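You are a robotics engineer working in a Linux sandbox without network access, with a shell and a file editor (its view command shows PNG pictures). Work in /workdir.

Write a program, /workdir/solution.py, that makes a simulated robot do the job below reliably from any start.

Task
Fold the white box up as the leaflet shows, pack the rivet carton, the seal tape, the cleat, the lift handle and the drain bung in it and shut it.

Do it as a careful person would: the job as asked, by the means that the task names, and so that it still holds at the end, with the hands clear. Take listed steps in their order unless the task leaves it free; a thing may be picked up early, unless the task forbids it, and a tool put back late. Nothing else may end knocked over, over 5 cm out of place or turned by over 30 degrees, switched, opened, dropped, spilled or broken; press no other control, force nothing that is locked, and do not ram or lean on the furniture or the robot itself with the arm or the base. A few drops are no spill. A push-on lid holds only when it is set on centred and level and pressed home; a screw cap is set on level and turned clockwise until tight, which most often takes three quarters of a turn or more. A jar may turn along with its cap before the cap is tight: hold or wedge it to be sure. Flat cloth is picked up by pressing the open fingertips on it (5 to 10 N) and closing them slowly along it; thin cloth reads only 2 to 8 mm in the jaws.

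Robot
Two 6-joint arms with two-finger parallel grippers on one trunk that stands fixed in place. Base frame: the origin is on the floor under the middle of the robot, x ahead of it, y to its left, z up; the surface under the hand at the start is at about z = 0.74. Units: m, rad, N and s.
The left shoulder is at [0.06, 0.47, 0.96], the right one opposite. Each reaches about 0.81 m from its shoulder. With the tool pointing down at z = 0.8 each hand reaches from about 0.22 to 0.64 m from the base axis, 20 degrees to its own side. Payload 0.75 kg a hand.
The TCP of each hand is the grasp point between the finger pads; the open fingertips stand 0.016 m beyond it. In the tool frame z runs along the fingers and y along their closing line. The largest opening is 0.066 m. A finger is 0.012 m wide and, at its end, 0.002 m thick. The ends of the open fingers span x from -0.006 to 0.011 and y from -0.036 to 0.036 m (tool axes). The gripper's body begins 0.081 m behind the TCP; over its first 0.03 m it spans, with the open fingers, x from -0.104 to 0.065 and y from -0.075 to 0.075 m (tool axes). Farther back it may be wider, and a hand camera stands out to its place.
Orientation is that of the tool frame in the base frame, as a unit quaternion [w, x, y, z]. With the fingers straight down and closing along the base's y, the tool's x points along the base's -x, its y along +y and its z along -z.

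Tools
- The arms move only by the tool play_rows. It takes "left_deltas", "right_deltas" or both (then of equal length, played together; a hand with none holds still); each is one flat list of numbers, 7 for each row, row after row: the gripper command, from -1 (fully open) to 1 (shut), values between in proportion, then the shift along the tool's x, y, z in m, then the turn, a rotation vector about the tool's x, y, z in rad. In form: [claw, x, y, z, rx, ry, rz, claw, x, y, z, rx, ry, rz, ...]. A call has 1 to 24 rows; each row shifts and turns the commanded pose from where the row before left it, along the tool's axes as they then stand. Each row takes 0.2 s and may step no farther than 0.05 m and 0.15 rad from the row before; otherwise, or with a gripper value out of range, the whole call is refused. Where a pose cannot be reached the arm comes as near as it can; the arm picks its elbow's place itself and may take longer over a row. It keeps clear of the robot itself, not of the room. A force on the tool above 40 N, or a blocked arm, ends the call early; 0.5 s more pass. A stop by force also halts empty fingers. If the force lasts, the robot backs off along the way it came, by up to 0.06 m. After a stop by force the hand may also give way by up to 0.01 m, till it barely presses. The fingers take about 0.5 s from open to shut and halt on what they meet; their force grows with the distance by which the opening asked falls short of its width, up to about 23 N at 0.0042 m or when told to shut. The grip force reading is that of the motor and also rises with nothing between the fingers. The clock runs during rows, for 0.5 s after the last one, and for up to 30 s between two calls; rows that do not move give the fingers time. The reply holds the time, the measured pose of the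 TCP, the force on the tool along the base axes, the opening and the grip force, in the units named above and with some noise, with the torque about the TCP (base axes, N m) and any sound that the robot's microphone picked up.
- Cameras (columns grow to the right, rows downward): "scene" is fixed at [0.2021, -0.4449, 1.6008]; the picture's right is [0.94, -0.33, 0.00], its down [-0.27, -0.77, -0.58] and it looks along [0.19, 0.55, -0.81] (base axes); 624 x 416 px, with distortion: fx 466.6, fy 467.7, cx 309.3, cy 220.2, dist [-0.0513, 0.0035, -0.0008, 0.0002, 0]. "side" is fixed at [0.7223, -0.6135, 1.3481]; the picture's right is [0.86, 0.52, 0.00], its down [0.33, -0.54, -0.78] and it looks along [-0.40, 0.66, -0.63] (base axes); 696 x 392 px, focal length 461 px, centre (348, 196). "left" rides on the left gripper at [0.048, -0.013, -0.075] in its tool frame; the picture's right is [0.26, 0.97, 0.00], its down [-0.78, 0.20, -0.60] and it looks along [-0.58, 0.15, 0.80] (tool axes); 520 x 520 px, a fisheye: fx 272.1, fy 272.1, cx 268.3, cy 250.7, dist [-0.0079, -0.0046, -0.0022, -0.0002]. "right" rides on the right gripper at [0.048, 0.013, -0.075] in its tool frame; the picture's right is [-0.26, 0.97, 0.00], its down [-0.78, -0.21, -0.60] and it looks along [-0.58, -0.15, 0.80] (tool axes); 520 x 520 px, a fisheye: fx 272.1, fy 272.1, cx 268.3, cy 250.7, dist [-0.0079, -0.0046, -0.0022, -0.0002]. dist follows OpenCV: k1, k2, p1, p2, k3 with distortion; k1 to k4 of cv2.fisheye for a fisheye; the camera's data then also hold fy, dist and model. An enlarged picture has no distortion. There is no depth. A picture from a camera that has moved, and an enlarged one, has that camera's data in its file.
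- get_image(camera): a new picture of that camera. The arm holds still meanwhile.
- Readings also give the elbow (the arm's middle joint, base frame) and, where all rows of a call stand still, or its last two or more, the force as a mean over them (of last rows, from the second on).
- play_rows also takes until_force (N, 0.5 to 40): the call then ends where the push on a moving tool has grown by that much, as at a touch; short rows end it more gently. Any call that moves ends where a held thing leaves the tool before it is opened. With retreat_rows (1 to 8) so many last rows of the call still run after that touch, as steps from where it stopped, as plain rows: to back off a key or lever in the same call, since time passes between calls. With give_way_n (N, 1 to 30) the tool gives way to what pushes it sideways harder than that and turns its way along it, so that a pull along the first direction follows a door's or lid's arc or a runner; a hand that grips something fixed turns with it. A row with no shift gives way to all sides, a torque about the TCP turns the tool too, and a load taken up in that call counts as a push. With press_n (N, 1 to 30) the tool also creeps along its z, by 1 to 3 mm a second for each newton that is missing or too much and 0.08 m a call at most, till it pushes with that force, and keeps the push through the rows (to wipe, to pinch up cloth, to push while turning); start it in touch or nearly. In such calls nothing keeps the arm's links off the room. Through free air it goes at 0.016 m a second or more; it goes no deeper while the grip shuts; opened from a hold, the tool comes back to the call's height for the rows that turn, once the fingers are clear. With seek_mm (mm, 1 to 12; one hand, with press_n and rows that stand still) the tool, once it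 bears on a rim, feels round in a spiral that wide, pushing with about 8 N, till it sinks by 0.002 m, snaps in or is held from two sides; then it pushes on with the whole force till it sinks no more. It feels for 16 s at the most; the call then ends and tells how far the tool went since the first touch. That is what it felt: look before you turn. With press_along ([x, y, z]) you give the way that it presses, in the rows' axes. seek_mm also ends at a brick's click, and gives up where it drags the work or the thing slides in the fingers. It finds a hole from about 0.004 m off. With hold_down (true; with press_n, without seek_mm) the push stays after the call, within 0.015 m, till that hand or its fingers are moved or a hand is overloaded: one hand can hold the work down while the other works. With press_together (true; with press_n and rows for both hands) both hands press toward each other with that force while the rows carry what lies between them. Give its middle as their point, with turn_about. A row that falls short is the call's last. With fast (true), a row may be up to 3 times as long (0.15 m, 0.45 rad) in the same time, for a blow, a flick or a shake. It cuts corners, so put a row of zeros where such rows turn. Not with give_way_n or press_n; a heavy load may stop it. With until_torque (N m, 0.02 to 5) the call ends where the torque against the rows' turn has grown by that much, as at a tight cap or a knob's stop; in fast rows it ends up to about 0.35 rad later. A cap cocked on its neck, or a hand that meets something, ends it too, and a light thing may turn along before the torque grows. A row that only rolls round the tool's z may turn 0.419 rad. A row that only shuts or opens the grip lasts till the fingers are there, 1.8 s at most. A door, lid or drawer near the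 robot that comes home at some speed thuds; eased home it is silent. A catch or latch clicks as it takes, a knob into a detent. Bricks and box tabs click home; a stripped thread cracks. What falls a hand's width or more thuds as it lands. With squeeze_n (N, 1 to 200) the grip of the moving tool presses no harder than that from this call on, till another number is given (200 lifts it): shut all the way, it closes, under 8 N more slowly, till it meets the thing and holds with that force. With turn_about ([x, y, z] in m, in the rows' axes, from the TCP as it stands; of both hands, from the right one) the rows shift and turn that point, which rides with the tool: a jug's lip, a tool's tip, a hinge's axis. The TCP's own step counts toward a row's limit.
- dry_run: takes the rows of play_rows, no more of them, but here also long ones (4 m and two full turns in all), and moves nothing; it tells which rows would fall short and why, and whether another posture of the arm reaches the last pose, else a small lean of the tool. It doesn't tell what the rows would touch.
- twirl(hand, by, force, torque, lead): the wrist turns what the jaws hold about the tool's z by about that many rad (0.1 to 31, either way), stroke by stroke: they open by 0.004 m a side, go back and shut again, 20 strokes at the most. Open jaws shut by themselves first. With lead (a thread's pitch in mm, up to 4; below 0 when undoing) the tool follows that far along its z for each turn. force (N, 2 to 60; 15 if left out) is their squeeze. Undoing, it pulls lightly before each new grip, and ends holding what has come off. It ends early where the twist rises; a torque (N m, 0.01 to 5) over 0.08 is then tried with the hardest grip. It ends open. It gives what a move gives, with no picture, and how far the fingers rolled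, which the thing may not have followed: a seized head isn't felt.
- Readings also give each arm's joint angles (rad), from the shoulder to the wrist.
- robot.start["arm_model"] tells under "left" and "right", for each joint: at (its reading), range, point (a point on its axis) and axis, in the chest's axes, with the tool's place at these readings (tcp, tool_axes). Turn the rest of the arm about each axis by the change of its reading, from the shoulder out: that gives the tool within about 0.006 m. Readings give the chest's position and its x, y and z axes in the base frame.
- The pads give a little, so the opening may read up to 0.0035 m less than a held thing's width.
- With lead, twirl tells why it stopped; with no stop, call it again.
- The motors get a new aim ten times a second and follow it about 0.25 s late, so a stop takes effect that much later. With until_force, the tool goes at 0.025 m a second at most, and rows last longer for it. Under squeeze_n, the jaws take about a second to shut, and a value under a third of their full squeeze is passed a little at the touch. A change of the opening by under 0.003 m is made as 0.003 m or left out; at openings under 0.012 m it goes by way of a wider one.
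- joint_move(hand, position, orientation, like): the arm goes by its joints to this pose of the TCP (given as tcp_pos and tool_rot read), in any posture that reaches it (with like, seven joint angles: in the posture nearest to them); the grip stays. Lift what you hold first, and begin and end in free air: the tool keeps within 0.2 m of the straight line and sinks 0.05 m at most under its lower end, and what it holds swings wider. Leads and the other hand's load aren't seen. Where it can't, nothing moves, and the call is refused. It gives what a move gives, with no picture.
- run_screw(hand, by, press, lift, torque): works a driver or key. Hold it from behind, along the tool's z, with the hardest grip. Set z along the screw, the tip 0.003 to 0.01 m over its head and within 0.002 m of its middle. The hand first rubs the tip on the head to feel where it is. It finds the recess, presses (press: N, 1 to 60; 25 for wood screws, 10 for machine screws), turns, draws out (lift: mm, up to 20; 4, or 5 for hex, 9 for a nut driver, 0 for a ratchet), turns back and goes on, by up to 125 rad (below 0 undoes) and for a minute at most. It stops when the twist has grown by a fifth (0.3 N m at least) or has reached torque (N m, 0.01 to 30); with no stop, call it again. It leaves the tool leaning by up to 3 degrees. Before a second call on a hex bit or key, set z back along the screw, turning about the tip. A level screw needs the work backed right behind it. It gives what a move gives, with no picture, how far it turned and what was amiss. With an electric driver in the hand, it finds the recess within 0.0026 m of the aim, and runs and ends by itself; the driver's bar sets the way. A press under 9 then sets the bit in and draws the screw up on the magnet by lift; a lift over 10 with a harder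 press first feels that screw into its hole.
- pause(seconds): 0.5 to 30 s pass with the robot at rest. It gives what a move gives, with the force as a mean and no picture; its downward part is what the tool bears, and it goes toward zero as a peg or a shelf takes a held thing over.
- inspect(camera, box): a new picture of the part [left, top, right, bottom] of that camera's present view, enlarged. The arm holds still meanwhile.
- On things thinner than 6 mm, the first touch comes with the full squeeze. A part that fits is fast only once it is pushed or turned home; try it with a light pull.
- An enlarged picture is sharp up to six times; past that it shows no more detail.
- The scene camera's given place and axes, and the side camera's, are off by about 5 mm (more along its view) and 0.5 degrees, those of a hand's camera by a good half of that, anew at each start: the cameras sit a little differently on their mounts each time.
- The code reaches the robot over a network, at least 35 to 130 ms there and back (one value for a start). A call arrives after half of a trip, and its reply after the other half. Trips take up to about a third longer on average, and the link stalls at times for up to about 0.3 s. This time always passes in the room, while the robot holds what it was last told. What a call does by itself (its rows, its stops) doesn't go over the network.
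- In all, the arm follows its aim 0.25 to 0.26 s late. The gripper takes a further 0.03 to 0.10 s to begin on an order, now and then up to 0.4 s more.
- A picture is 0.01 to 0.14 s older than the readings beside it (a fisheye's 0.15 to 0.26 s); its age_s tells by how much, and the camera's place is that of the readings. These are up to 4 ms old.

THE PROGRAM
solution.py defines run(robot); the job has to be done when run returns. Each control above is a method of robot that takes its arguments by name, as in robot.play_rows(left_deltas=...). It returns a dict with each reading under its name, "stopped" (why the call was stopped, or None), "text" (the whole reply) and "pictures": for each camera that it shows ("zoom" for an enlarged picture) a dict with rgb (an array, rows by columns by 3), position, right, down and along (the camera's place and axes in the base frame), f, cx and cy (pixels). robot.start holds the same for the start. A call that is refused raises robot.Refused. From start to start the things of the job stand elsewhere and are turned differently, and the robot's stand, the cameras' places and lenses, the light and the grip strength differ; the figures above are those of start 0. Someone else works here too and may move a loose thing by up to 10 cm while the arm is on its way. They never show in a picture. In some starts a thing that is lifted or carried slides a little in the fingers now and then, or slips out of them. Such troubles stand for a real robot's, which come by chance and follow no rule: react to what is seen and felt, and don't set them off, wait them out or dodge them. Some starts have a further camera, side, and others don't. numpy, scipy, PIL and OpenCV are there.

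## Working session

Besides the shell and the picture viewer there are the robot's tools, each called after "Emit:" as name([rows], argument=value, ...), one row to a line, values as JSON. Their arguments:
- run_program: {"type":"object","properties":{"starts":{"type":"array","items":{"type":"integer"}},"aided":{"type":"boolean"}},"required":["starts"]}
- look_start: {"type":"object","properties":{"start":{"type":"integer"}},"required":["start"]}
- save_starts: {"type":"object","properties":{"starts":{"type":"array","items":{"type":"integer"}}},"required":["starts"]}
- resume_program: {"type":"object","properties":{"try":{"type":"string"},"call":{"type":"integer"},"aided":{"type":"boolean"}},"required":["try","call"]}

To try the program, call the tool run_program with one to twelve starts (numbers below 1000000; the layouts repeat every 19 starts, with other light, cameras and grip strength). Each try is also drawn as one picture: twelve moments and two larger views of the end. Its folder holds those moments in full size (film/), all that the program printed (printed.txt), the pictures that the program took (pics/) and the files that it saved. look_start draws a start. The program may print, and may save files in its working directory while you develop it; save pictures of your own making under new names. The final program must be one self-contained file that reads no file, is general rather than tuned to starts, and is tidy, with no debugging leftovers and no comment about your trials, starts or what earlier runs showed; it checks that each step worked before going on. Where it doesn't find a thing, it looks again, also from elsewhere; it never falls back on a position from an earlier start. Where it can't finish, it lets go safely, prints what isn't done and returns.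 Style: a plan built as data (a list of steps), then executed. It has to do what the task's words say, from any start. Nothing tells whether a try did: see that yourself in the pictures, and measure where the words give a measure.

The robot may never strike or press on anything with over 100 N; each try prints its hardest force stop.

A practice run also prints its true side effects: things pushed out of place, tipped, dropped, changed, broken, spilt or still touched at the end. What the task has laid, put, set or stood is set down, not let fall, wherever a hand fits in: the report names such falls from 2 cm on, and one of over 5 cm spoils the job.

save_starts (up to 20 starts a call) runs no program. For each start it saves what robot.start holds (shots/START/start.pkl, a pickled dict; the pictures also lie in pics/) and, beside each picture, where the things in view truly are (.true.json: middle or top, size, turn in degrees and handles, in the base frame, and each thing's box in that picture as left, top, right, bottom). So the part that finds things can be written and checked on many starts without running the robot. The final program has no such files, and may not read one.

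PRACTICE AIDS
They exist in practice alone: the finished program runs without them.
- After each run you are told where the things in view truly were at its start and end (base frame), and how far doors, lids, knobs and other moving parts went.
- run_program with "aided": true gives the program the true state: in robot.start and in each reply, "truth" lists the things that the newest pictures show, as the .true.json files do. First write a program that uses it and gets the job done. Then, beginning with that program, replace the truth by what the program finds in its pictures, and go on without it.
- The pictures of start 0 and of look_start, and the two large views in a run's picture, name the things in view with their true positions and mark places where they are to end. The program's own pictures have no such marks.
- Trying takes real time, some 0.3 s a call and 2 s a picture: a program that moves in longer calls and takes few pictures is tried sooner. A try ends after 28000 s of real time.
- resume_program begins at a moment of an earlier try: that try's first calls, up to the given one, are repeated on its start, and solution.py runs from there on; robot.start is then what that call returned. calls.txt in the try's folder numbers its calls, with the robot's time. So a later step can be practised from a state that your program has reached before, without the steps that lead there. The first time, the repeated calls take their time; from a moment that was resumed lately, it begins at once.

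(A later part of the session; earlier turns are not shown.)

Emit:
resume_program(try="043_start8", call=337, aided=true)

```text
start 8: the program ran to its end; ended at 615 s after 33 calls; force stops 0; side effects: none; picture: runs/044_start8/film.png
truly, at the start (base frame, m): white box middle [0.414, 0.066, 0.741], turned -7.0 degrees; rivet carton middle [0.511, -0.313, 0.75], turned 100.0 degrees; white box inside top [0.415, 0.068, 0.743], turned -7.0 degrees; seal tape middle [0.511, -0.202, 0.749], turned 89.0 degrees; cleat middle [0.635, -0.118, 0.749], turned 175.0 degrees; lift handle middle [0.582, -0.198, 0.75], turned 102.0 degrees; drain bung middle [0.419, -0.19, 0.75], turned 17.0 degrees; lamp rocker middle [0.37, -0.38, 0.759], turned -87.0 degrees; voltmeter middle [0.455, -0.395, 0.754], turned -86.0 degrees; lamp rocker middle [0.37, -0.436, 0.759], turned -94.0 degrees; cube relay middle [0.53, -0.405, 0.758], turned -85.0 degrees; power outlet barrel middle [0.455, -0.47, 0.76], turned -90.0 degrees; lamp rocker middle [0.37, -0.492, 0.759], turned -88.0 degrees; white box left side middle [0.289, 0.081, 0.741], turned to 0.0 degrees (shut 90.0, open 0.0); cube relay middle [0.53, -0.471, 0.758], turned -93.0 degrees; white box left front ear middle [0.277, -0.021, 0.741], turned to -0.0 degrees (shut 90.0, open 0.0)
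truly, at the end (base frame, m): white box middle [0.298, -0.221, 0.761], turned -10.0 degrees; rivet carton middle [0.511, -0.313, 0.75], turned 100.0 degrees; white box inside top [0.298, -0.219, 0.762], turned -10.0 degrees; seal tape middle [0.511, -0.202, 0.749], turned 89.0 degrees; cleat middle [0.635, -0.118, 0.749], turned 175.0 degrees; lift handle middle [0.582, -0.198, 0.75], turned 102.0 degrees; drain bung middle [0.419, -0.237, 0.75], turned 5.0 degrees; white box lid middle [0.331, -0.043, 0.795], turned to 15.8 degrees (shut 90.0, open 0.0); white box lid flap middle [0.341, 0.013, 0.854], turned to 64.8 degrees (shut 90.0, open 0.0); white box right lid wing middle [0.425, -0.068, 0.812], turned to 88.0 degrees (shut 90.0, open 0.0); white box back wall middle [0.316, -0.125, 0.749], turned to 32.4 degrees (shut 90.0, open 0.0); white box left lid wing middle [0.232, -0.032, 0.812], turned to 83.5 degrees (shut 90.0, open 0.0); white box right back ear middle [0.385, -0.157, 0.766], turned to 86.9 degrees (shut 90.0, open 0.0); white box left back ear middle [0.239, -0.13, 0.766], turned to 87.6 degrees (shut 90.0, open 0.0); white box right side middle [0.399, -0.233, 0.785], turned to 88.9 degrees (shut 90.0, open 0.0); white box left side middle [0.199, -0.196, 0.785], turned to 89.9 degrees (shut 90.0, open 0.0)
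truly, parts that move: white box left side turns from 90 (shut) to 0 (open) degrees: 0 at the start, 0 to 89.9 on the way, 89.9 at the end; white box left front ear turns from 90 (shut) to 0 (open) degrees: -0 at the start, -0 to -0 on the way, -0 at the end; white box inner wall turns from 90 (shut) to 0 (open) degrees: 98.4 at the start, 94.9 to 98.4 on the way, 94.9 at the end; white box front wall turns from 90 (shut) to 0 (open) degrees: 89.6 at the start, 89.5 to 90 on the way, 89.5 at the end; white box wall top turns from 90 (shut) to 0 (open) degrees: 82.1 at the start, 81.6 to 82.3 on the way, 81.6 at the end; white box right front ear turns from 90 (shut) to 0 (open) degrees: 89.6 at the start, 89.6 to 89.6 on the way, 89.6 at the end; white box right lid wing turns from 90 (shut) to 0 (open) degrees: 88.3 at the start, 88 to 88.3 on the way, 88 at the end; white box lid flap turns from 90 (shut) to 0 (open) degrees: 1 at the start, -27.2 to 115.9 on the way, 64.8 at the end
```

```bash
cd /workdir; bash dev/o.sh 6 300
```

```text
runs/044_start8
-90 18 right joints@0 10 right joints@0
90 18 right joints@0 10 right joints@0
341 up | l [  1.6  56.3 160.3] e[1.6 5.  1.2] F[-4.5  3.5  0.8] g50.0 | r [ -5.1 -75.   17.6] e[-1.3 -0.  -2.4] F[-1.1 -4.3  4.2] g8.5
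    pic 343 box off [ 5 -2  2] 0 ffe=90 flap=64 front=90 fw=88 inner=98 lid=12 near=90 nw=84 top=82
345 stop | l [  0.5  53.5 160.5] e[0.5 2.2 1.4] F[-2.9  1.7  1.2] g50.0 | r [ -0.9 -84.5  33.2] e[-0.9 -1.5 -1.8] F[-1.6 -4.   1.9] g0.0
    pic 347 box off [  -4 -171    1] 4 back=40 far=89 fbe=88 flap=64 fw=88 inner=95 nbe=88 near=90
348 62 | l [ 11.5  -6.1 109.2] e[11.5 16.7  3.8] F[-4.4  9.7  4.8] g50.0 | r [  3.4 -86.9  29.3] e[ 3.4 -3.9 -5.7] F[-0.6 -6.4  2. ] g0.0
    pic 350 box off [  -1 -224   38] 1 tilt 29 back=33 far=89 fbe=87 flap=65 fw=88 lid=45 nbe=88 near=90 nw=84
    pic 351 box off [  -1 -224   38] 1 tilt 29 back=33 far=89 fbe=87 flap=65 fw=88 inner=95 lid=45 nbe=88 near=90 nw=84
== snap 351 half t=597.1
353 tuck | l [  2.5 -19.4  94.7] e[ 2.5  9.5 -1. ] F[-3.8  8.  -1.5] g50.0 | r [  2.3 -62.   72.2] e[ 2.3 -4.  -1.8] F[-1.5 -9.1  4.3] g0.0
    pic 355 box off [ -13 -260   27] 0 tilt 20 back=33 far=89 fbe=87 flap=65 fw=88 lid=24 nbe=88 near=90 nw=84
    pic 356 box off [ -13 -260   27] 0 tilt 20 back=33 far=89 fbe=87 flap=65 fw=88 lid=24 nbe=88 near=90 nw=84
357 in | l [  3.9 -26.4  73.7] e[ 3.9 10.7 -0.4] F[-3.2  6.5  0.5] g50.0 | r [  3.7 -70.2  57.9] e[ 3.7 -3.  -1.1] F[ 1.2  0.1 -1.9] g0.0
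    pic 359 box off [  -9 -275   36] 0 tilt 27 back=33 far=89 fbe=87 flap=65 fw=88 lid=24 nbe=88 near=90 nw=84
    pic 360 box off [  -9 -275   36] 0 tilt 27 back=33 far=89 fbe=87 flap=65 fw=88 lid=24 nbe=88 near=90 nw=84
== snap 360 in t=603.3
362 down | l [ -6.4 -31.8  42. ] e[ -6.4   7.7 -12.8] F[ 1.  -0.5  1.6] g50.0 | r [  -1.1 -110.8   77.9] e[-1.1 -0.8 -2.1] F[ 1.9  3.8 -3. ] g59.8
    pic 364 box off [ -12 -298   21] 0 tilt 15 back=32 far=89 fbe=87 flap=65 fw=88 lid=16 nbe=88 near=90 nw=84
    pic 365 box off [ -12 -298   21] 0 tilt 15 back=32 far=89 fbe=87 flap=65 fw=88 lid=16 nbe=88 near=90 nw=84
    pic 369 box off [ -12 -298   21] 0 tilt 15 back=32 far=89 fbe=87 flap=65 fw=88 lid=16 nbe=88 near=90 nw=84
    pic 370 box off [ -12 -298   21] 0 tilt 15 back=32 far=89 fbe=87 flap=65 fw=88 lid=16 nbe=88 near=90 nw=84
== snap 370 end t=614.6
```

View /workdir/pics/a.png

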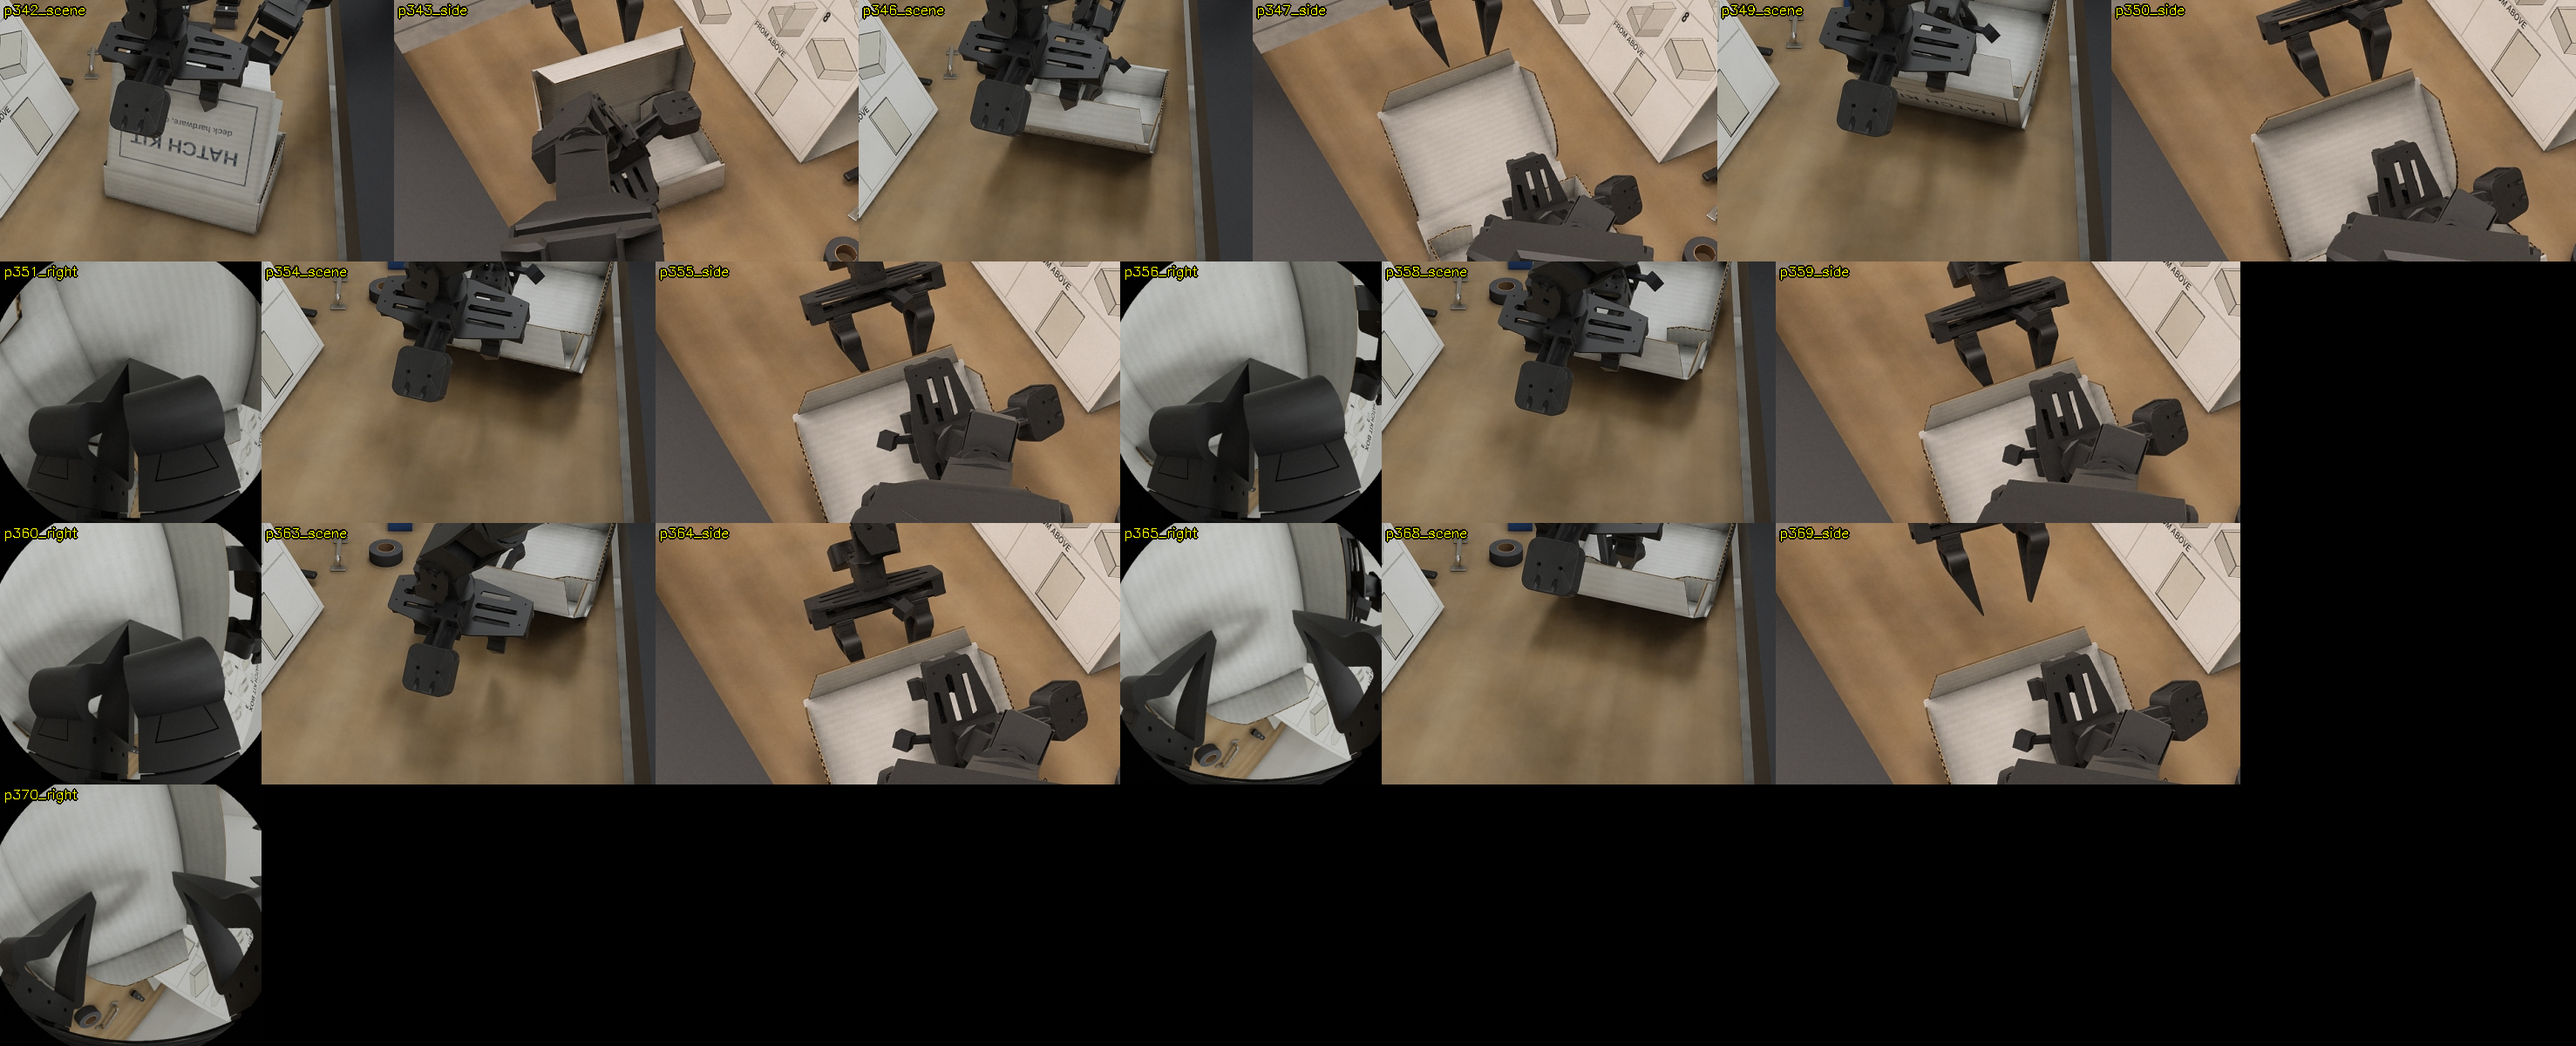

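```bash
cd /workdir
cat > dev/e15.py <<'E'
def experiment(j):
    rig, b = j.rig, j.box
    j.lift('left', by=0.05)
    cam = -90
    j.go('left', lid_lift(b, b['back'], cam, 15))
    j.let_go('right', 0.03, 0.055)
    stop = at(b, (0, -69, 53), lean(52, 90), 180, 0, -14 * UP)
    j.press(right=stop)
    show('pin')
    rig.move(speed=0.08, left=[lid_lift(b, a, cam) for a in np.linspace(b['back'], 90, 6)] + [lid_push(b, a, cam) for a in (8, 16)])
    show('up'); peek(0, 0, 0.17, ['side'], w=80)
    rig.move(speed=0.06, left=[lid_push(b, a, cam) for a in (25, 35, 45, 55, 62)])
    show('62'); peek(0, 0, 0.15, ['scene', 'side'], w=50); peek(r=0, cams=['right'])
    snap('half')
    rig.move(right=[stop.but(push=(0, 0, 0)), at(b, (0, -105, 70), lean(50, 90), 180, 0), at(b, (0, -105, 115), lean(50, 90), 180, 0), flap_push(b, 62, 64, 8)])
    rig.move(speed=0.04, left=[lid_push(b, a, cam) for a in (62, 64, 66, 68)], right=[flap_push(b, a, f) for a, f in ((62, 64), (64, 80), (66, 97), (68, 114))])
    show('tuck'); peek(0, 0, 0.15, ['scene'], w=50); peek(r=0, cams=['right'])
    rig.move(speed=0.04, left=[lid_push(b, a, cam) for a in (74, 80)], right=[flap_push(b, a, f) for a, f in ((74, 108), (80, 100))])
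    show('in'); peek(0, 0, 0.15, ['scene'], w=50); peek(r=0, cams=['right'])
    snap('in')
    rig.move(right=at(b, (0, -110, 80), lean(50, 90), 180, 60))
    rig.move(speed=0.04, rest=3, left=lid_push(b, 90, cam, 12))
    show('down'); peek(0, 0, 0.15, ['scene'], w=50); peek(r=0, cams=['right'])
    j.lift('left', by=0.12); rig.wait(5)
    peek(0, 0, 0.15, ['scene'], w=50); peek(r=0, cams=['right'])
E
python3 dev/mk.py e15 043 337; python3 dev/dry.py
```

```text
== half
== in
== end
cpu 0
```

Emit:
resume_program(try="043_start8", call=337, aided=true)

```text
start 8: the program ran to its end; ended at 602 s after 10 calls; force stops 1, the hardest at 42 N; side effects: kit box roll is still touched; kit box lid is still touched; picture: runs/045_start8/film.png
truly, at the start (base frame, m): white box middle [0.414, 0.066, 0.741], turned -7.0 degrees; rivet carton middle [0.511, -0.313, 0.75], turned 100.0 degrees; white box inside top [0.415, 0.068, 0.743], turned -7.0 degrees; seal tape middle [0.511, -0.202, 0.749], turned 89.0 degrees; cleat middle [0.635, -0.118, 0.749], turned 175.0 degrees; lift handle middle [0.582, -0.198, 0.75], turned 102.0 degrees; drain bung middle [0.419, -0.19, 0.75], turned 17.0 degrees; lamp rocker middle [0.37, -0.38, 0.759], turned -87.0 degrees; voltmeter middle [0.455, -0.395, 0.754], turned -86.0 degrees; lamp rocker middle [0.37, -0.436, 0.759], turned -94.0 degrees; cube relay middle [0.53, -0.405, 0.758], turned -85.0 degrees; power outlet barrel middle [0.455, -0.47, 0.76], turned -90.0 degrees; lamp rocker middle [0.37, -0.492, 0.759], turned -88.0 degrees; white box left side middle [0.289, 0.081, 0.741], turned to 0.0 degrees (shut 90.0, open 0.0); cube relay middle [0.53, -0.471, 0.758], turned -93.0 degrees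; white box left front ear middle [0.277, -0.021, 0.741], turned to -0.0 degrees (shut 90.0, open 0.0)
truly, at the end (base frame, m): white box middle [0.376, 0.066, 0.744], turned -11.0 degrees; rivet carton middle [0.511, -0.313, 0.75], turned 100.0 degrees; white box inside top [0.376, 0.067, 0.745], turned -11.0 degrees; seal tape middle [0.511, -0.202, 0.749], turned 89.0 degrees; cleat middle [0.635, -0.118, 0.749], turned 175.0 degrees; lift handle middle [0.582, -0.198, 0.75], turned 102.0 degrees; drain bung middle [0.419, -0.19, 0.75], turned 17.0 degrees; white box wall top middle [0.362, -0.007, 0.791], turned to 88.3 degrees (shut 90.0, open 0.0); white box front wall middle [0.361, -0.01, 0.766], turned to 90.2 degrees (shut 90.0, open 0.0); white box inner wall middle [0.362, -0.003, 0.767], turned to 90.8 degrees (shut 90.0, open 0.0); white box lid middle [0.381, 0.09, 0.847], turned to 40.9 degrees (shut 90.0, open 0.0); white box lid flap middle [0.368, 0.023, 0.893], turned to 64.4 degrees (shut 90.0, open 0.0); white box right front ear middle [0.433, -0.021, 0.767], turned to 90.0 degrees (shut 90.0, open 0.0); white box right lid wing middle [0.474, 0.056, 0.836], turned to 88.1 degrees (shut 90.0, open 0.0); white box left lid wing middle [0.279, 0.094, 0.837], turned to 80.5 degrees (shut 90.0, open 0.0); white box back wall middle [0.39, 0.14, 0.771], turned to 90.8 degrees (shut 90.0, open 0.0)
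truly, parts that move: white box left side turns from 90 (shut) to 0 (open) degrees: 0 at the start, 0 to 89.9 on the way, 89.9 at the end; white box left front ear turns from 90 (shut) to 0 (open) degrees: -0 at the start, -0 to -0 on the way, -0 at the end; white box inner wall turns from 90 (shut) to 0 (open) degrees: 98.2 at the start, 90.8 to 98.2 on the way, 90.8 at the end; white box front wall turns from 90 (shut) to 0 (open) degrees: 89.6 at the start, 89.5 to 90.6 on the way, 90.2 at the end; white box wall top turns from 90 (shut) to 0 (open) degrees: 82.3 at the start, 81.8 to 88.3 on the way, 88.3 at the end; white box lid flap turns from 90 (shut) to 0 (open) degrees: 64.5 at the start, 64.4 to 64.5 on the way, 64.4 at the end; white box right front ear turns from 90 (shut) to 0 (open) degrees: 89.6 at the start, 89.6 to 90.6 on the way, 90 at the end; white box right side turns from 90 (shut) to 0 (open) degrees: 88.9 at the start, 88.9 to 88.9 on the way, 88.9 at the end
```

```bash
cd /workdir; bash dev/o.sh 4 280
```

```text
runs/045_start8
344 pin | l [ -0.5 253.6  95.5] e[-0.5  5.2  2.9] F[0.5 0.4 2.5] g50.0 | r [ -0.1 -70.5  52.8] e[-0.1 -1.5 -0.2] F[-5.8 -9.5 22.6] g0.0
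345 up | l [  1.1  56.  160.2] e[1.1 4.7 1.1] F[-4.5  4.6  0.6] g50.0 | r [ -0.  -70.4  52.8] e[-0.  -1.4 -0.2] F[-5.  -9.2 22. ] g0.0
    pic 346 box off [6 0 1] 0 far=89 ffe=91 flap=64 front=91 fw=88 inner=96 lid=14 nw=84 top=83
  !! call 347 ['stopped in row 10 (left hand): the force on the tool passed its limit at 42 N (the readings are from after the stop); the commanded pose is now the measured one'] stopped in 
  File "solution.py", line 1437, in experiment
    rig.move(speed=0.06, left=[lid_push(b, a, cam) for a in (25, 35, 45, 55, 62)])
  File "solution.py", line 1413, in move_checked
    return _move(self, speed, rest, trims, squeeze, **paths)
  File "solution.py", line 790, in move
    raise Trouble(stop)
<run_path>.Trouble: stopped in row 10 (left hand): the force on the tool passed its limit at 42 N (the readings are from after the stop); the commanded pose is now the measured one

== snap 347 end t=601.9
```

View /workdir/pics/a.png

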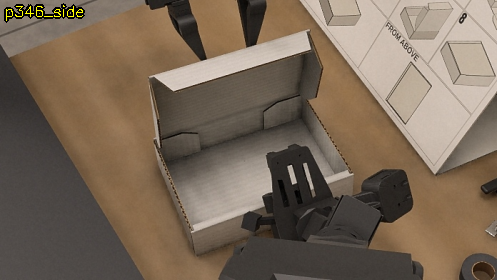

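```bash
cd /workdir; ls runs/045_start8/film; python3 - <<'E'
import cv2,glob
fs=sorted(glob.glob('/workdir/runs/045_start8/film/*'))
for f in fs[-3:]: print(f,cv2.imread(f).shape)
E
cat > /tmp/t.py <<'E'
exec(open('/workdir/dev/load.py').read())
j,log=load('045'); rig=j.rig
print(j.local('left'),j.local('right')); print(log[347]['r']['text'])
E
python3 /tmp/t.py
```

```text
00_576s.png
01_576s.png
02_576s.png
03_576s.png
04_576s.png
05_576s.png
06_602s.png
07_602s.png
08_602s.png
09_602s.png
10_602s.png
11_602s.png
/workdir/runs/045_start8/film/09_602s.png (400, 640, 3)
/workdir/runs/045_start8/film/10_602s.png (400, 640, 3)
/workdir/runs/045_start8/film/11_602s.png (400, 640, 3)
[  9.75   2.57 135.03] [  6.45 -73.58  52.5 ]
time: 601.9
left_tcp_pos: [0.3757, 0.0775, 0.8836]
left_tool_rot: [-0.188, -0.644, 0.724, -0.161]
left_ft_force: [0.4, 1.1, 2.4]
left_ft_torque: [0.04, 0.13, -0.07]
left_grip_width: 0.0503
left_gripper_force: 0.9
left_joint angles: [0.737, 0.44, 0.0, 1.642, 0.562, 0.841, 1.854]
left_elbow: [0.1949, 0.3481, 1.2058]
right_tcp_pos: [0.3547, -0.0207, 0.7983]
right_tool_rot: [0.045, 0.095, 0.902, 0.419]
right_ft_force: [0.5, -2.4, 0.6]
right_ft_torque: [0.07, 0.15, 0.08]
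right_grip_width: 0.0
right_gripper_force: 17.2
right_joint angles: [0.852, 0.618, 0.0, 1.895, 1.979, 0.415, -0.789]
right_elbow: [0.2061, -0.3032, 1.1699]
left joints allow a turn about the tool's z of: [4.887, -1.222]
chest position: [0.0, 0.0001, 0.9601]
chest axes: [[1.0, 0.0, 0.0001], [0.0, 1.0, 0.0], [-0.0001, 0.0, 1.0]]
stops so far: 1, the hardest at 42 N
stopped in row 10 (left hand): the force on the tool passed its limit at 42 N (the readings are from after the stop); the commanded pose is now the measured one
```

View /workdir/runs/045_start8/film.png

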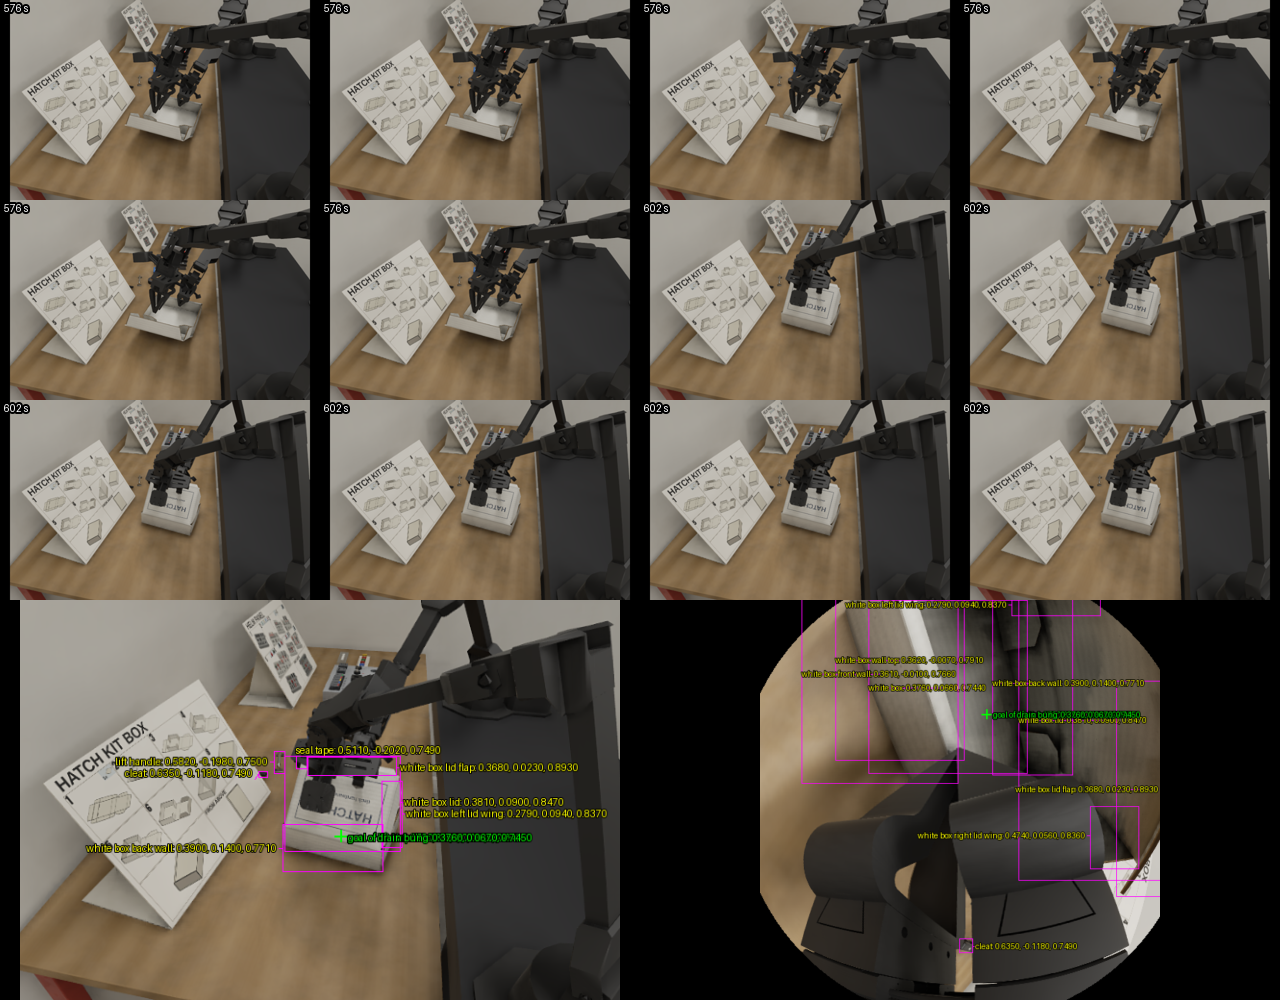

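```bash
cd /workdir
cat > /tmp/t.py <<'E'
exec(open('/workdir/dev/ed.py').read())
put('moves','''
def wing_turn(box, s, angles, camera, slant):
    name = SIDES[s] + " wing"
    return [grip(box.copy({name: a}), name, 125 * s, 232, -90 - s * np.interp(a, [30, 135], slant), camera) for a in angles]

def wing_pinch(box, s, angles, camera, slant):
    """The jaws astride the wing's crease, pressing wing and lid together."""
    name, halves = SIDES[s] + " wing", [polar(30, 90 - a / 2) for a in angles]
    return [grip(box.copy({name: 90 + a / 2}), name, (92 + depth) * s, 226, -90 + s * slant, camera, 2 * half + 3)
            for a, (depth, half) in zip(angles, halves)]
''')
exec(open('/workdir/dev/tscan.py').read())
st=dict(tray,back=38)
for s in (-1,1):
  for cam in (-1,1):
    for sl in ((5,25),(25,25),(25,5)):
        print('turn',s,cam,sl); scan(lambda b:{'left':wing_turn(b,s,np.linspace(0,135,7),cam,sl),'right':wall_grip(b,20)},st=st,ys=(.08,.16))
    for sl in (20,35):
        print('pinch',s,cam,sl); scan(lambda b:{'left':wing_pinch(b,s,np.linspace(75,165,4),cam,sl),'right':wall_grip(b,20)},st=st,ys=(.08,.16))
E
python3 /tmp/t.py
```

```text
turn -1 -1 (5, 25)
  14 0.33 0.08 -15 box 14; right joints 16@0, right deck 18@0, left joints 28@0 # 4
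  -4 0.36 0.16 0 box 25; right joints -4@0, left deck 13@1, left joints 15@0 # 0
turn -1 -1 (25, 25)
  12 0.33 0.08 -15 box 14; left joints 12@0, right joints 16@0, right deck 18@0 # 3
  -6 0.3 0.16 -15 box 1; right deck -6@0, right joints -4@0, left deck 7@0 # 0
turn -1 -1 (25, 5)
  12 0.33 0.08 -15 box 14; left joints 12@0, right joints 16@0, right deck 18@0 # 3
  -6 0.3 0.16 -15 box 1; right deck -6@0, right joints -4@0, left deck 7@0 # 0
pinch -1 -1 20
  11 0.36 0.08 -15 box 11; right joints 14@0, right things 29@0, left deck 30@1 # 1
  -13 0.3 0.16 -15 box 1; left deck -13@1, right deck -6@0, right joints -4@0 # 0
pinch -1 -1 35
  -8 0.39 0.08 -15 box -8; left table 8@0, right joints 12@0, left deck 12@2 # 0
  -19 0.36 0.16 -15 box 11; right joints -19@0, left deck -11@2, left table 8@0 # 0
turn -1 1 (5, 25)
  -15 0.36 0.08 25 box -15; left deck -10@0, left joints -6@4, right joints 19@0 # 0
  -30 0.3 0.16 25 box -30; left deck -10@0, left joints -7@0, right joints 8@0 # 0
turn -1 1 (25, 25)
  -19 0.33 0.08 12 box -18; left deck -19@0, left joints -1@0, right things 20@0 # 0
  -19 0.33 0.16 12 box -18; left deck -19@0, left joints -15@0, right joints 4@0 # 0
turn -1 1 (25, 5)
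  -19 0.33 0.08 12 box -18; left deck -19@0, left joints -4@3, right things 20@0 # 0
  -19 0.33 0.16 12 box -18; left deck -19@0, left joints -15@0, right joints 4@0 # 0
pinch -1 1 20
  14 0.33 0.08 -15 box 14; right joints 16@0, right deck 18@0, left joints 27@3 # 4
  -4 0.36 0.16 0 box 25; right joints -4@0, left deck 6@0, left joints 14@3 # 0
pinch -1 1 35
  14 0.33 0.08 -15 box 14; left joints 16@3, right joints 16@0, right deck 18@0 # 3
  -6 0.3 0.16 -15 box 1; right deck -6@0, right joints -4@0, left deck -4@1 # 0
turn 1 -1 (5, 25)
  8 0.36 0.08 0 box 20; left joints 8@6, right joints 17@0, right things 21@0 # 4
  -2 0.36 0.16 12 box 5; left joints -2@6, right joints -0@0, right things 53@0 # 0
turn 1 -1 (25, 25)
  5 0.36 0.08 12 box 5; left joints 6@6, right joints 19@0, right things 20@0 # 1
  -2 0.36 0.16 12 box 5; left joints -2@6, right joints -0@0, left things 32@0 # 0
turn 1 -1 (25, 5)
  -5 0.39 0.08 12 box 11; left joints -5@6, left things 1@0, right joints 16@0 # 0
  -11 0.39 0.16 12 box -7; right joints -11@0, left joints -9@6, left things 10@0 # 0
pinch 1 -1 20
  -1 0.39 0.08 25 box -1; left joints -1@0, right joints 16@0, right things 19@0 # 0
  -9 0.36 0.16 12 box 5; left joints -9@0, right joints -0@0, right things 53@0 # 0
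pinch 1 -1 35
  -1 0.39 0.08 25 box -1; left joints 2@0, right joints 16@0, right things 19@0 # 0
  -7 0.36 0.16 12 box 5; left joints -7@0, right joints -0@0, left things 43@3 # 0
turn 1 1 (5, 25)
  17 0.36 0.08 0 box 20; right joints 17@0, left joints 19@6, right things 21@0 # 6
  1 0.33 0.16 0 box 12; right joints 1@0, left joints 26@6, right deck 32@0 # 0
turn 1 1 (25, 25)
  13 0.36 0.08 0 box 20; left joints 13@0, right joints 17@0, left things 19@0 # 4
  1 0.33 0.16 0 box 12; right joints 1@0, left joints 23@0, right deck 32@0 # 0
turn 1 1 (25, 5)
  13 0.36 0.08 0 box 20; left joints 13@0, right joints 17@0, left things 19@0 # 4
  1 0.33 0.16 0 box 12; right joints 1@0, left joints 23@0, right deck 32@0 # 0
pinch 1 1 20
  12 0.33 0.08 0 box 12; left things 17@0, right joints 20@0, right things 21@0 # 4
  1 0.33 0.16 0 box 12; right joints 1@0, left things 20@0, left joints 28@0 # 0
pinch 1 1 35
  5 0.36 0.08 12 box 5; left table 8@0, left things 9@0, right joints 19@0 # 1
  -0 0.36 0.16 12 box 5; right joints -0@0, left table 8@0, left things 10@1 # 0
```

```bash
cd /workdir; cat > /tmp/t.py <<'E'
exec(open('/workdir/dev/ed.py').read())
put('job','''
    def fold_wing(self, s):
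        rig, name = self.rig, SIDES[s] + " wing"
        self.reach_in("left", wing_turn(self.box, s, [self.box[name]])[0], 0.05, 0.05)
        self.watch(["scene", "left"], loose={"back": (20, 65)})
        path = wing_turn(self.box, s, np.linspace(self.box[name], 138, 9))
        self.take("left", path[0], 0.05)
        rig.move(speed=0.07, left=path)
        rig.wait(2)
        show(name), peek(0, 100, 0.16, ["side"], w=80)
        rig.move(speed=0.07, left=wing_turn(self.box, s, (120, 105, 90, 78)))
        self.let_go("left", 0.025, 0.05)
        self.box[name] = 75

    def crease_wing(self, s):
        rig, name = self.rig, SIDES[s] + " wing"
        self.reach_in("left", wing_pinch(self.box, s, [self.box[name]])[0], 0.066, 0.06)
        self.watch(["scene", "left"], loose={"back": (20, 65), name: (40, 120)})
        path = wing_pinch(self.box, s, np.linspace(self.box[name], 163, 7))
        self.take("left", path[0], 0.066)
        rig.move(speed=0.05, left=path)
        rig.wait(3)
        show(name), peek(0, 100, 0.16, ["side"], w=80), peek(r=0, cams=["left"])
        path = wing_pinch(self.box, s, (145, 125, 105, 90))
        rig.move(speed=0.07, left=path)
        self.let_go("left", 0.066, 0.06)
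        self.box[name] = 95
        self.watch(["scene", "left"], loose={"back": (20, 65), name: (40, 120)})
''')
put('moves','''
def wing_turn(box, s, angles):
    name = SIDES[s] + " wing"
    return [grip(box.copy({name: a}), name, 125 * s, 230, -90 - s * np.interp(a, [30, 135], [5, 20]), s) for a in angles]

def wing_pinch(box, s, angles):
    """The jaws astride the wing's crease, pressing wing and lid together."""
    name, halves = SIDES[s] + " wing", [polar(30, 90 - a / 2) for a in angles]
    return [grip(box.copy({name: 90 + a / 2}), name, (92 + depth) * s, 226, -90 + s * 20, 1, 2 * half + 3)
            for a, (depth, half) in zip(angles, halves)]
''')
E
python3 /tmp/t.py
cat > dev/e14.py <<'E'
def experiment(j):
    for s in (1,-1): j.fold_wing(s); j.crease_wing(s); snap('wing')
    j.fold_flap()
E
python3 dev/mk.py e14 042 285; python3 dev/dry.py
```

```text
  ?? call 286 (-4, 'left joints', 29) fold_wing>reach_in>go
== wing
== wing
== end
cpu 1
```

Emit:
resume_program(try="042_start8", call=285, aided=true)

```text
start 8: the program ran to its end; ended at 545 s after 28 calls; force stops 1, the hardest at 78 N; side effects: kit box front is still touched; kit box inner is still touched; picture: runs/046_start8/film.png
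truly, at the start (base frame, m): white box middle [0.414, 0.066, 0.741], turned -7.0 degrees; rivet carton middle [0.511, -0.313, 0.75], turned 100.0 degrees; white box inside top [0.415, 0.068, 0.743], turned -7.0 degrees; seal tape middle [0.511, -0.202, 0.749], turned 89.0 degrees; cleat middle [0.635, -0.118, 0.749], turned 175.0 degrees; lift handle middle [0.582, -0.198, 0.75], turned 102.0 degrees; drain bung middle [0.419, -0.19, 0.75], turned 17.0 degrees; lamp rocker middle [0.37, -0.38, 0.759], turned -87.0 degrees; voltmeter middle [0.455, -0.395, 0.754], turned -86.0 degrees; lamp rocker middle [0.37, -0.436, 0.759], turned -94.0 degrees; cube relay middle [0.53, -0.405, 0.758], turned -85.0 degrees; power outlet barrel middle [0.455, -0.47, 0.76], turned -90.0 degrees; lamp rocker middle [0.37, -0.492, 0.759], turned -88.0 degrees; white box left side middle [0.289, 0.081, 0.741], turned to 0.0 degrees (shut 90.0, open 0.0); cube relay middle [0.53, -0.471, 0.758], turned -93.0 degrees; white box left front ear middle [0.277, -0.021, 0.741], turned to -0.0 degrees (shut 90.0, open 0.0)
truly, at the end (base frame, m): white box middle [0.369, 0.073, 0.741], turned -8.0 degrees; rivet carton middle [0.511, -0.313, 0.75], turned 100.0 degrees; white box inside top [0.37, 0.075, 0.743], turned -8.0 degrees; seal tape middle [0.511, -0.202, 0.749], turned 89.0 degrees; cleat middle [0.635, -0.118, 0.749], turned 175.0 degrees; lift handle middle [0.582, -0.198, 0.75], turned 102.0 degrees; drain bung middle [0.419, -0.19, 0.75], turned 17.0 degrees; white box inner wall middle [0.36, 0.004, 0.767], turned to 98.4 degrees (shut 90.0, open 0.0); white box front wall middle [0.359, -0.003, 0.766], turned to 90.0 degrees (shut 90.0, open 0.0); white box wall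 top middle [0.359, 0.001, 0.791], turned to 82.1 degrees (shut 90.0, open 0.0); white box right front ear middle [0.431, -0.01, 0.767], turned to 89.6 degrees (shut 90.0, open 0.0); white box left lid wing middle [0.282, 0.285, 0.768], turned to 0.2 degrees (shut 90.0, open 0.0); white box left side middle [0.269, 0.087, 0.766], turned to 89.9 degrees (shut 90.0, open 0.0); white box right side middle [0.47, 0.059, 0.766], turned to 88.9 degrees (shut 90.0, open 0.0); white box lid flap middle [0.409, 0.355, 0.785], turned to 0.8 degrees (shut 90.0, open 0.0); white box left back ear middle [0.306, 0.157, 0.766], turned to 88.2 degrees (shut 90.0, open 0.0)
truly, parts that move: white box left side turns from 90 (shut) to 0 (open) degrees: 0 at the start, 0 to 90 on the way, 89.9 at the end; white box left front ear turns from 90 (shut) to 0 (open) degrees: -0 at the start, -0 to 89.6 on the way, 89.6 at the end; white box inner wall turns from 90 (shut) to 0 (open) degrees: 98.5 at the start, 98.4 to 98.5 on the way, 98.4 at the end; white box front wall turns from 90 (shut) to 0 (open) degrees: 89.6 at the start, 89.6 to 90.5 on the way, 90 at the end; white box wall top turns from 90 (shut) to 0 (open) degrees: 82 at the start, 82 to 82.1 on the way, 82.1 at the end; white box lid flap turns from 90 (shut) to 0 (open) degrees: 0.7 at the start, -13.2 to 7.7 on the way, 0.8 at the end; white box right side turns from 90 (shut) to 0 (open) degrees: 88.9 at the start, 88.9 to 88.9 on the way, 88.9 at the end; white box lid turns from 90 (shut) to 0 (open) degrees: -0.4 at the start, -6.3 to 13 on the way, -2.2 at the end
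```

```bash
cd /workdir; bash dev/o.sh; python3 dev/mont.py 5 300 $(ls runs/046*/p[0-9]*_{left,side}.jpg | sort)
```

```text
runs/046_start8
  ?? call 286 (-4, 'left joints', 29) fold_wing>reach_in>go
    seen 289 248/334 back~39 box off [ 6 -2  1] 0 far=89(87) front=90 inner=98(96) nbe=88 near=90 nfe=90 top=82(86)
294 far wing | l [ 76.  186.8 110.5] e[ 0.6  3.4 -2.9] F[ 6.6  0.  -2.5] g2.4 | r [ -3.9 -73.8  18.7] e[ 0.1 -0.5 -1.3] F[-0.9 -4.2  5.8] g8.5
    pic 295 box off [4 0 2] 1 far=89 fbe=88 flap=-13 front=90 fw=134 inner=98 near=90 top=82
    seen 300 250/398 back~29 fw~76 box off [ 6 -1  1] 0 far=89 ffe=90 front=90(87) fw=75 inner=98 lid=-3 near=90 top=82(87)
  ?? call 301 (-17, 'left table', 0) crease_wing>take
  ?? call 302 (-17, 'left table', 0) crease_wing>take
  ?? call 303 (-17, 'left table', 0) crease_wing>take
  ?? call 304 (-17, 'left table', 0) crease_wing>take
  ?? call 305 (-17, 'left table', 0) crease_wing
306 far wing | l [ 66.5 203.9  60.6] e[ -5.1  -4.7 -11.1] F[ 7.3  2.  -3.6] g11.9 | r [ -3.9 -73.8  18.4] e[-0.6 -1.3 -1.6] F[-0.9 -4.2  6.6] g8.5
    pic 307 box off [ 7 -1  1] -1 far=89 ffe=90 front=90 fw=75 inner=98 lid=-3 near=90 top=82
    pic 308 box off [ 7 -1  1] -1 ffe=90 front=90 fw=75 inner=98 lid=-3 near=90 nfe=90 top=82
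  ?? call 309 (-14, 'left things', 3) crease_wing
  ?? call 310 (-17, 'left things', 0) crease_wing>let_go
    seen 312 285/493 back~14 fw~72 box off [ 4 -2  1] -0 far=89 ffe=90 front=90(86) fw=73 inner=98 lid=-2 near=90 nfe=90 top=82(86)
== snap 312 wing t=540.1
  ?? call 313 (-16, 'left table', 14) fold_wing>reach_in>go
  !! call 313 ['stopped in row 21 (left hand): the force on the tool passed its limit at 78 N (the readings are from after the stop); the commanded pose is now the measured one'] stopped in 
  File "solution.py", line 816, in travel
    self.move(speed=0.2, rest=1, squeeze=squeeze, **{hand: best[1]})
  File "solution.py", line 1434, in move_checked
    return _move(self, speed, rest, trims, squeeze, **paths)
  File "solution.py", line 790, in move
    raise Trouble(stop)
<run_path>.Trouble: stopped in row 21 (left hand): the force on the tool passed its limit at 78 N (the readings are from after the stop); the commanded pose is now the measured one

== snap 313 end t=545.4
```

View /workdir/pics/a.png

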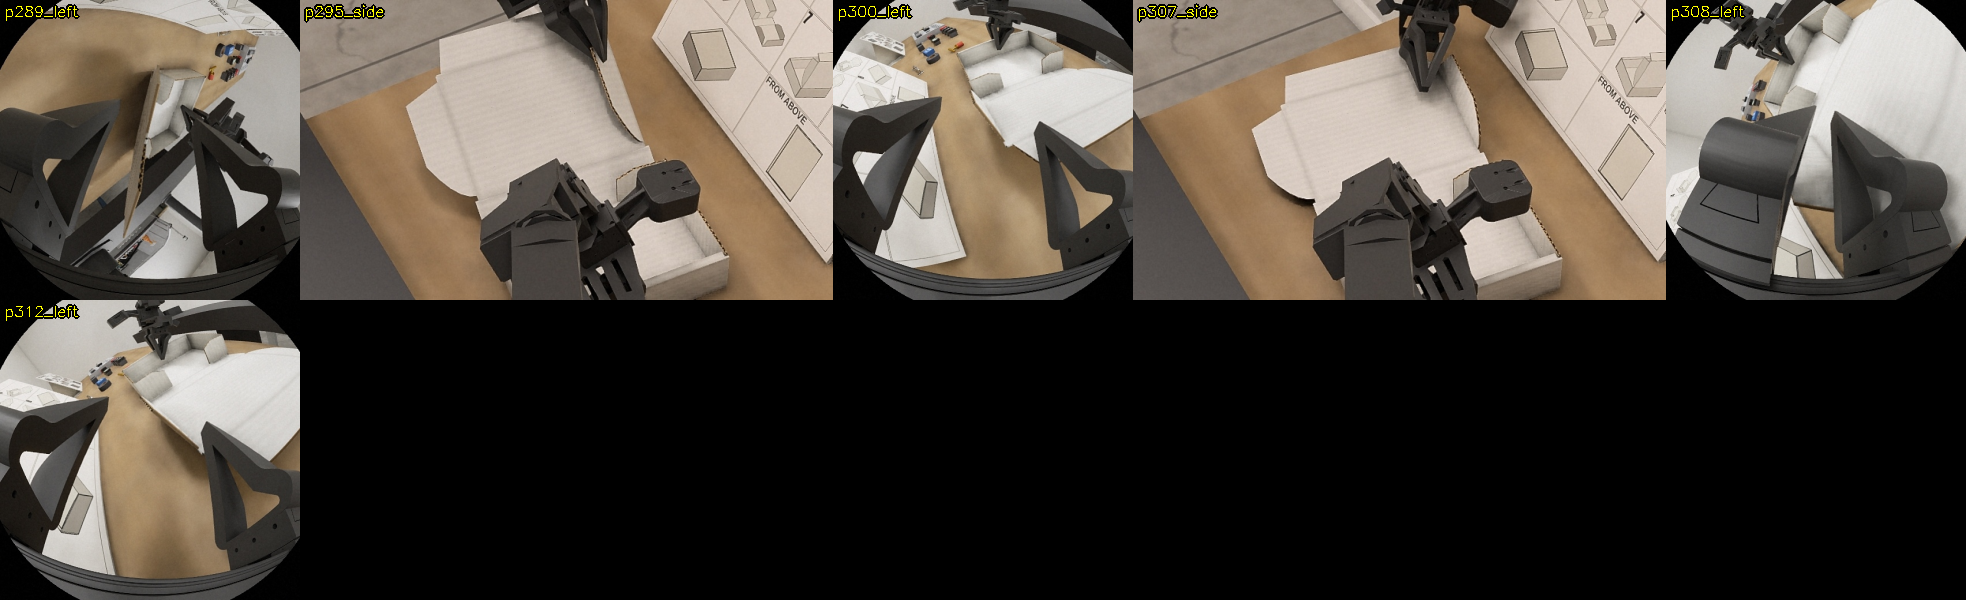

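```bash
cd /workdir; cat > /tmp/t.py <<'E'
exec(open('/workdir/dev/ed.py').read())
ed('rig','''        self.trim.update(trims or {})
''','''        self.guard(todo)
        self.trim.update(trims or {})
''')
put('rig','''
    def guard(self, stations):
        """Refuse a move that would lead into the table, the deck or the other arm."""
        now = self.rooms(**self.goal)
        for station in stations[::-2]:
            for kind, room in self.rooms(**self.goal | station).items():
                if room < min(TOUCHING.get(kind.split()[-1], -1), now[kind] - 0.002):
                    raise Trouble(f"no room ({kind})")
''')
ed('body','''def rooms(ground, arms):''','''TOUCHING = {"arm": -0.014, "deck": -0.010, "table": -0.002}


def rooms(ground, arms):''')
ed('job','''[self.box[name]])[0], 0.066, 0.06)''','''[self.box[name]])[0], 0.066, 0.105)''','''self.let_go("left", 0.066, 0.06)''','''self.let_go("left", 0.066, 0.105)''',
'''np.linspace((35, 0, 0), (88, 14, 0), 6)))''','''[*np.linspace((35, 0, 0), (88, 14, 0), 6), (90, 30, 0)]))''',
'''np.linspace((88, 14, 0), (43, 0, 0), 5)''','''np.linspace((90, 30, 0), (47, 12, 0), 5)''','''flat.copy({"back": 43})''','''flat.copy({"back": 45, "lid": 10})''',
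'''self.let_go("left", 0.025, 0.05)''','''self.let_go("left", 0.025, 0.06)''')
exec(open('/workdir/dev/tscan.py').read())
st=dict(tray,back=43,lid=10)
for s in (-1,1):
    print('turn',s); scan(lambda b:{'left':wing_turn(b,s,np.linspace(0,138,7)),'right':wall_grip(b,20)},st=st,ys=(.08,.14))
    print('pinch',s); scan(lambda b:{'left':wing_pinch(b,s,np.linspace(75,165,4)),'right':wall_grip(b,20)},st=st,ys=(.08,.14))
print('stand'); scan(lambda b:{'left':flap_turn(b,[(35,0,0),(60,0,0),(88,14,0),(90,30,0)]),'right':wall_grip(b,20)},st=st,ys=(.08,.14))
print('flap'); scan(lambda b:{'left':flap_turn(b,np.linspace((43,10,0),(35,5,118),7)),'right':wall_grip(b,20)},st=st,ys=(.08,.14))
E
python3 /tmp/t.py
cat > dev/e14.py <<'E'
def experiment(j):
    j.stand_lid(); snap('stand')
    for s in (1,-1): j.fold_wing(s); j.crease_wing(s); snap('wing')
    j.fold_flap()
E
sed -i 's/(35, 0, 118)/(35, 5, 118)/g; s/(42, 0, 66)/(46, 10, 66)/' dev/job.py
python3 dev/mk.py e14 041 273; python3 dev/dry.py
```

```text
turn -1
  17 0.36 0.08 0 box 27; right joints 17@0, left joints 20@2, right things 21@0 # 6
  7 0.33 0.14 0 box 12; right joints 7@0, left joints 11@0, left deck 18@0 # 3
pinch -1
  14 0.33 0.08 -15 box 14; right joints 16@0, right deck 18@0, left joints 27@3 # 5
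  7 0.33 0.14 0 box 12; right joints 7@0, left joints 9@1, left deck 24@0 # 2
turn 1
  6 0.33 0.08 -15 box 14; left joints 6@0, right joints 16@0, right deck 18@0 # 4
  7 0.33 0.14 0 box 12; right joints 7@0, left joints 12@0, right deck 32@0 # 3
pinch 1
  17 0.36 0.08 0 box 27; right joints 17@0, right things 21@0, left joints 34@1 # 6
  7 0.33 0.14 0 box 12; right joints 7@0, right deck 32@0, left joints 39@0 # 3
stand
  -19 0.39 0.08 25 box -1; left joints -19@3, the other arm -17@3, right joints 16@0 # 0
  -30 0.39 0.14 -15 box -4; the other arm -30@3, right joints -19@0, left joints 33@0 # 0
flap
  10 0.36 0.08 -15 box 14; the other arm 10@6, right joints 14@0, right things 29@0 # 7
  7 0.33 0.14 0 box 12; right joints 7@0, the other arm 10@6, right deck 32@0 # 3
  ?? call 277 (-37, 'the other arm', 6) stand_lid
  ?? call 278 (-37, 'the other arm', 0) stand_lid
== stand
  ?? call 280 (-9, 'left joints', 27) fold_wing>reach_in>go
  ?? jump left fold_wing>reach_in>go
  ?? call 281 (-8, 'left joints', 0) fold_wing>take
  ?? call 282 (-8, 'left joints', 0) fold_wing>take
  ?? call 283 (-8, 'left joints', 0) fold_wing
== wing
== wing
== end
cpu 1
```

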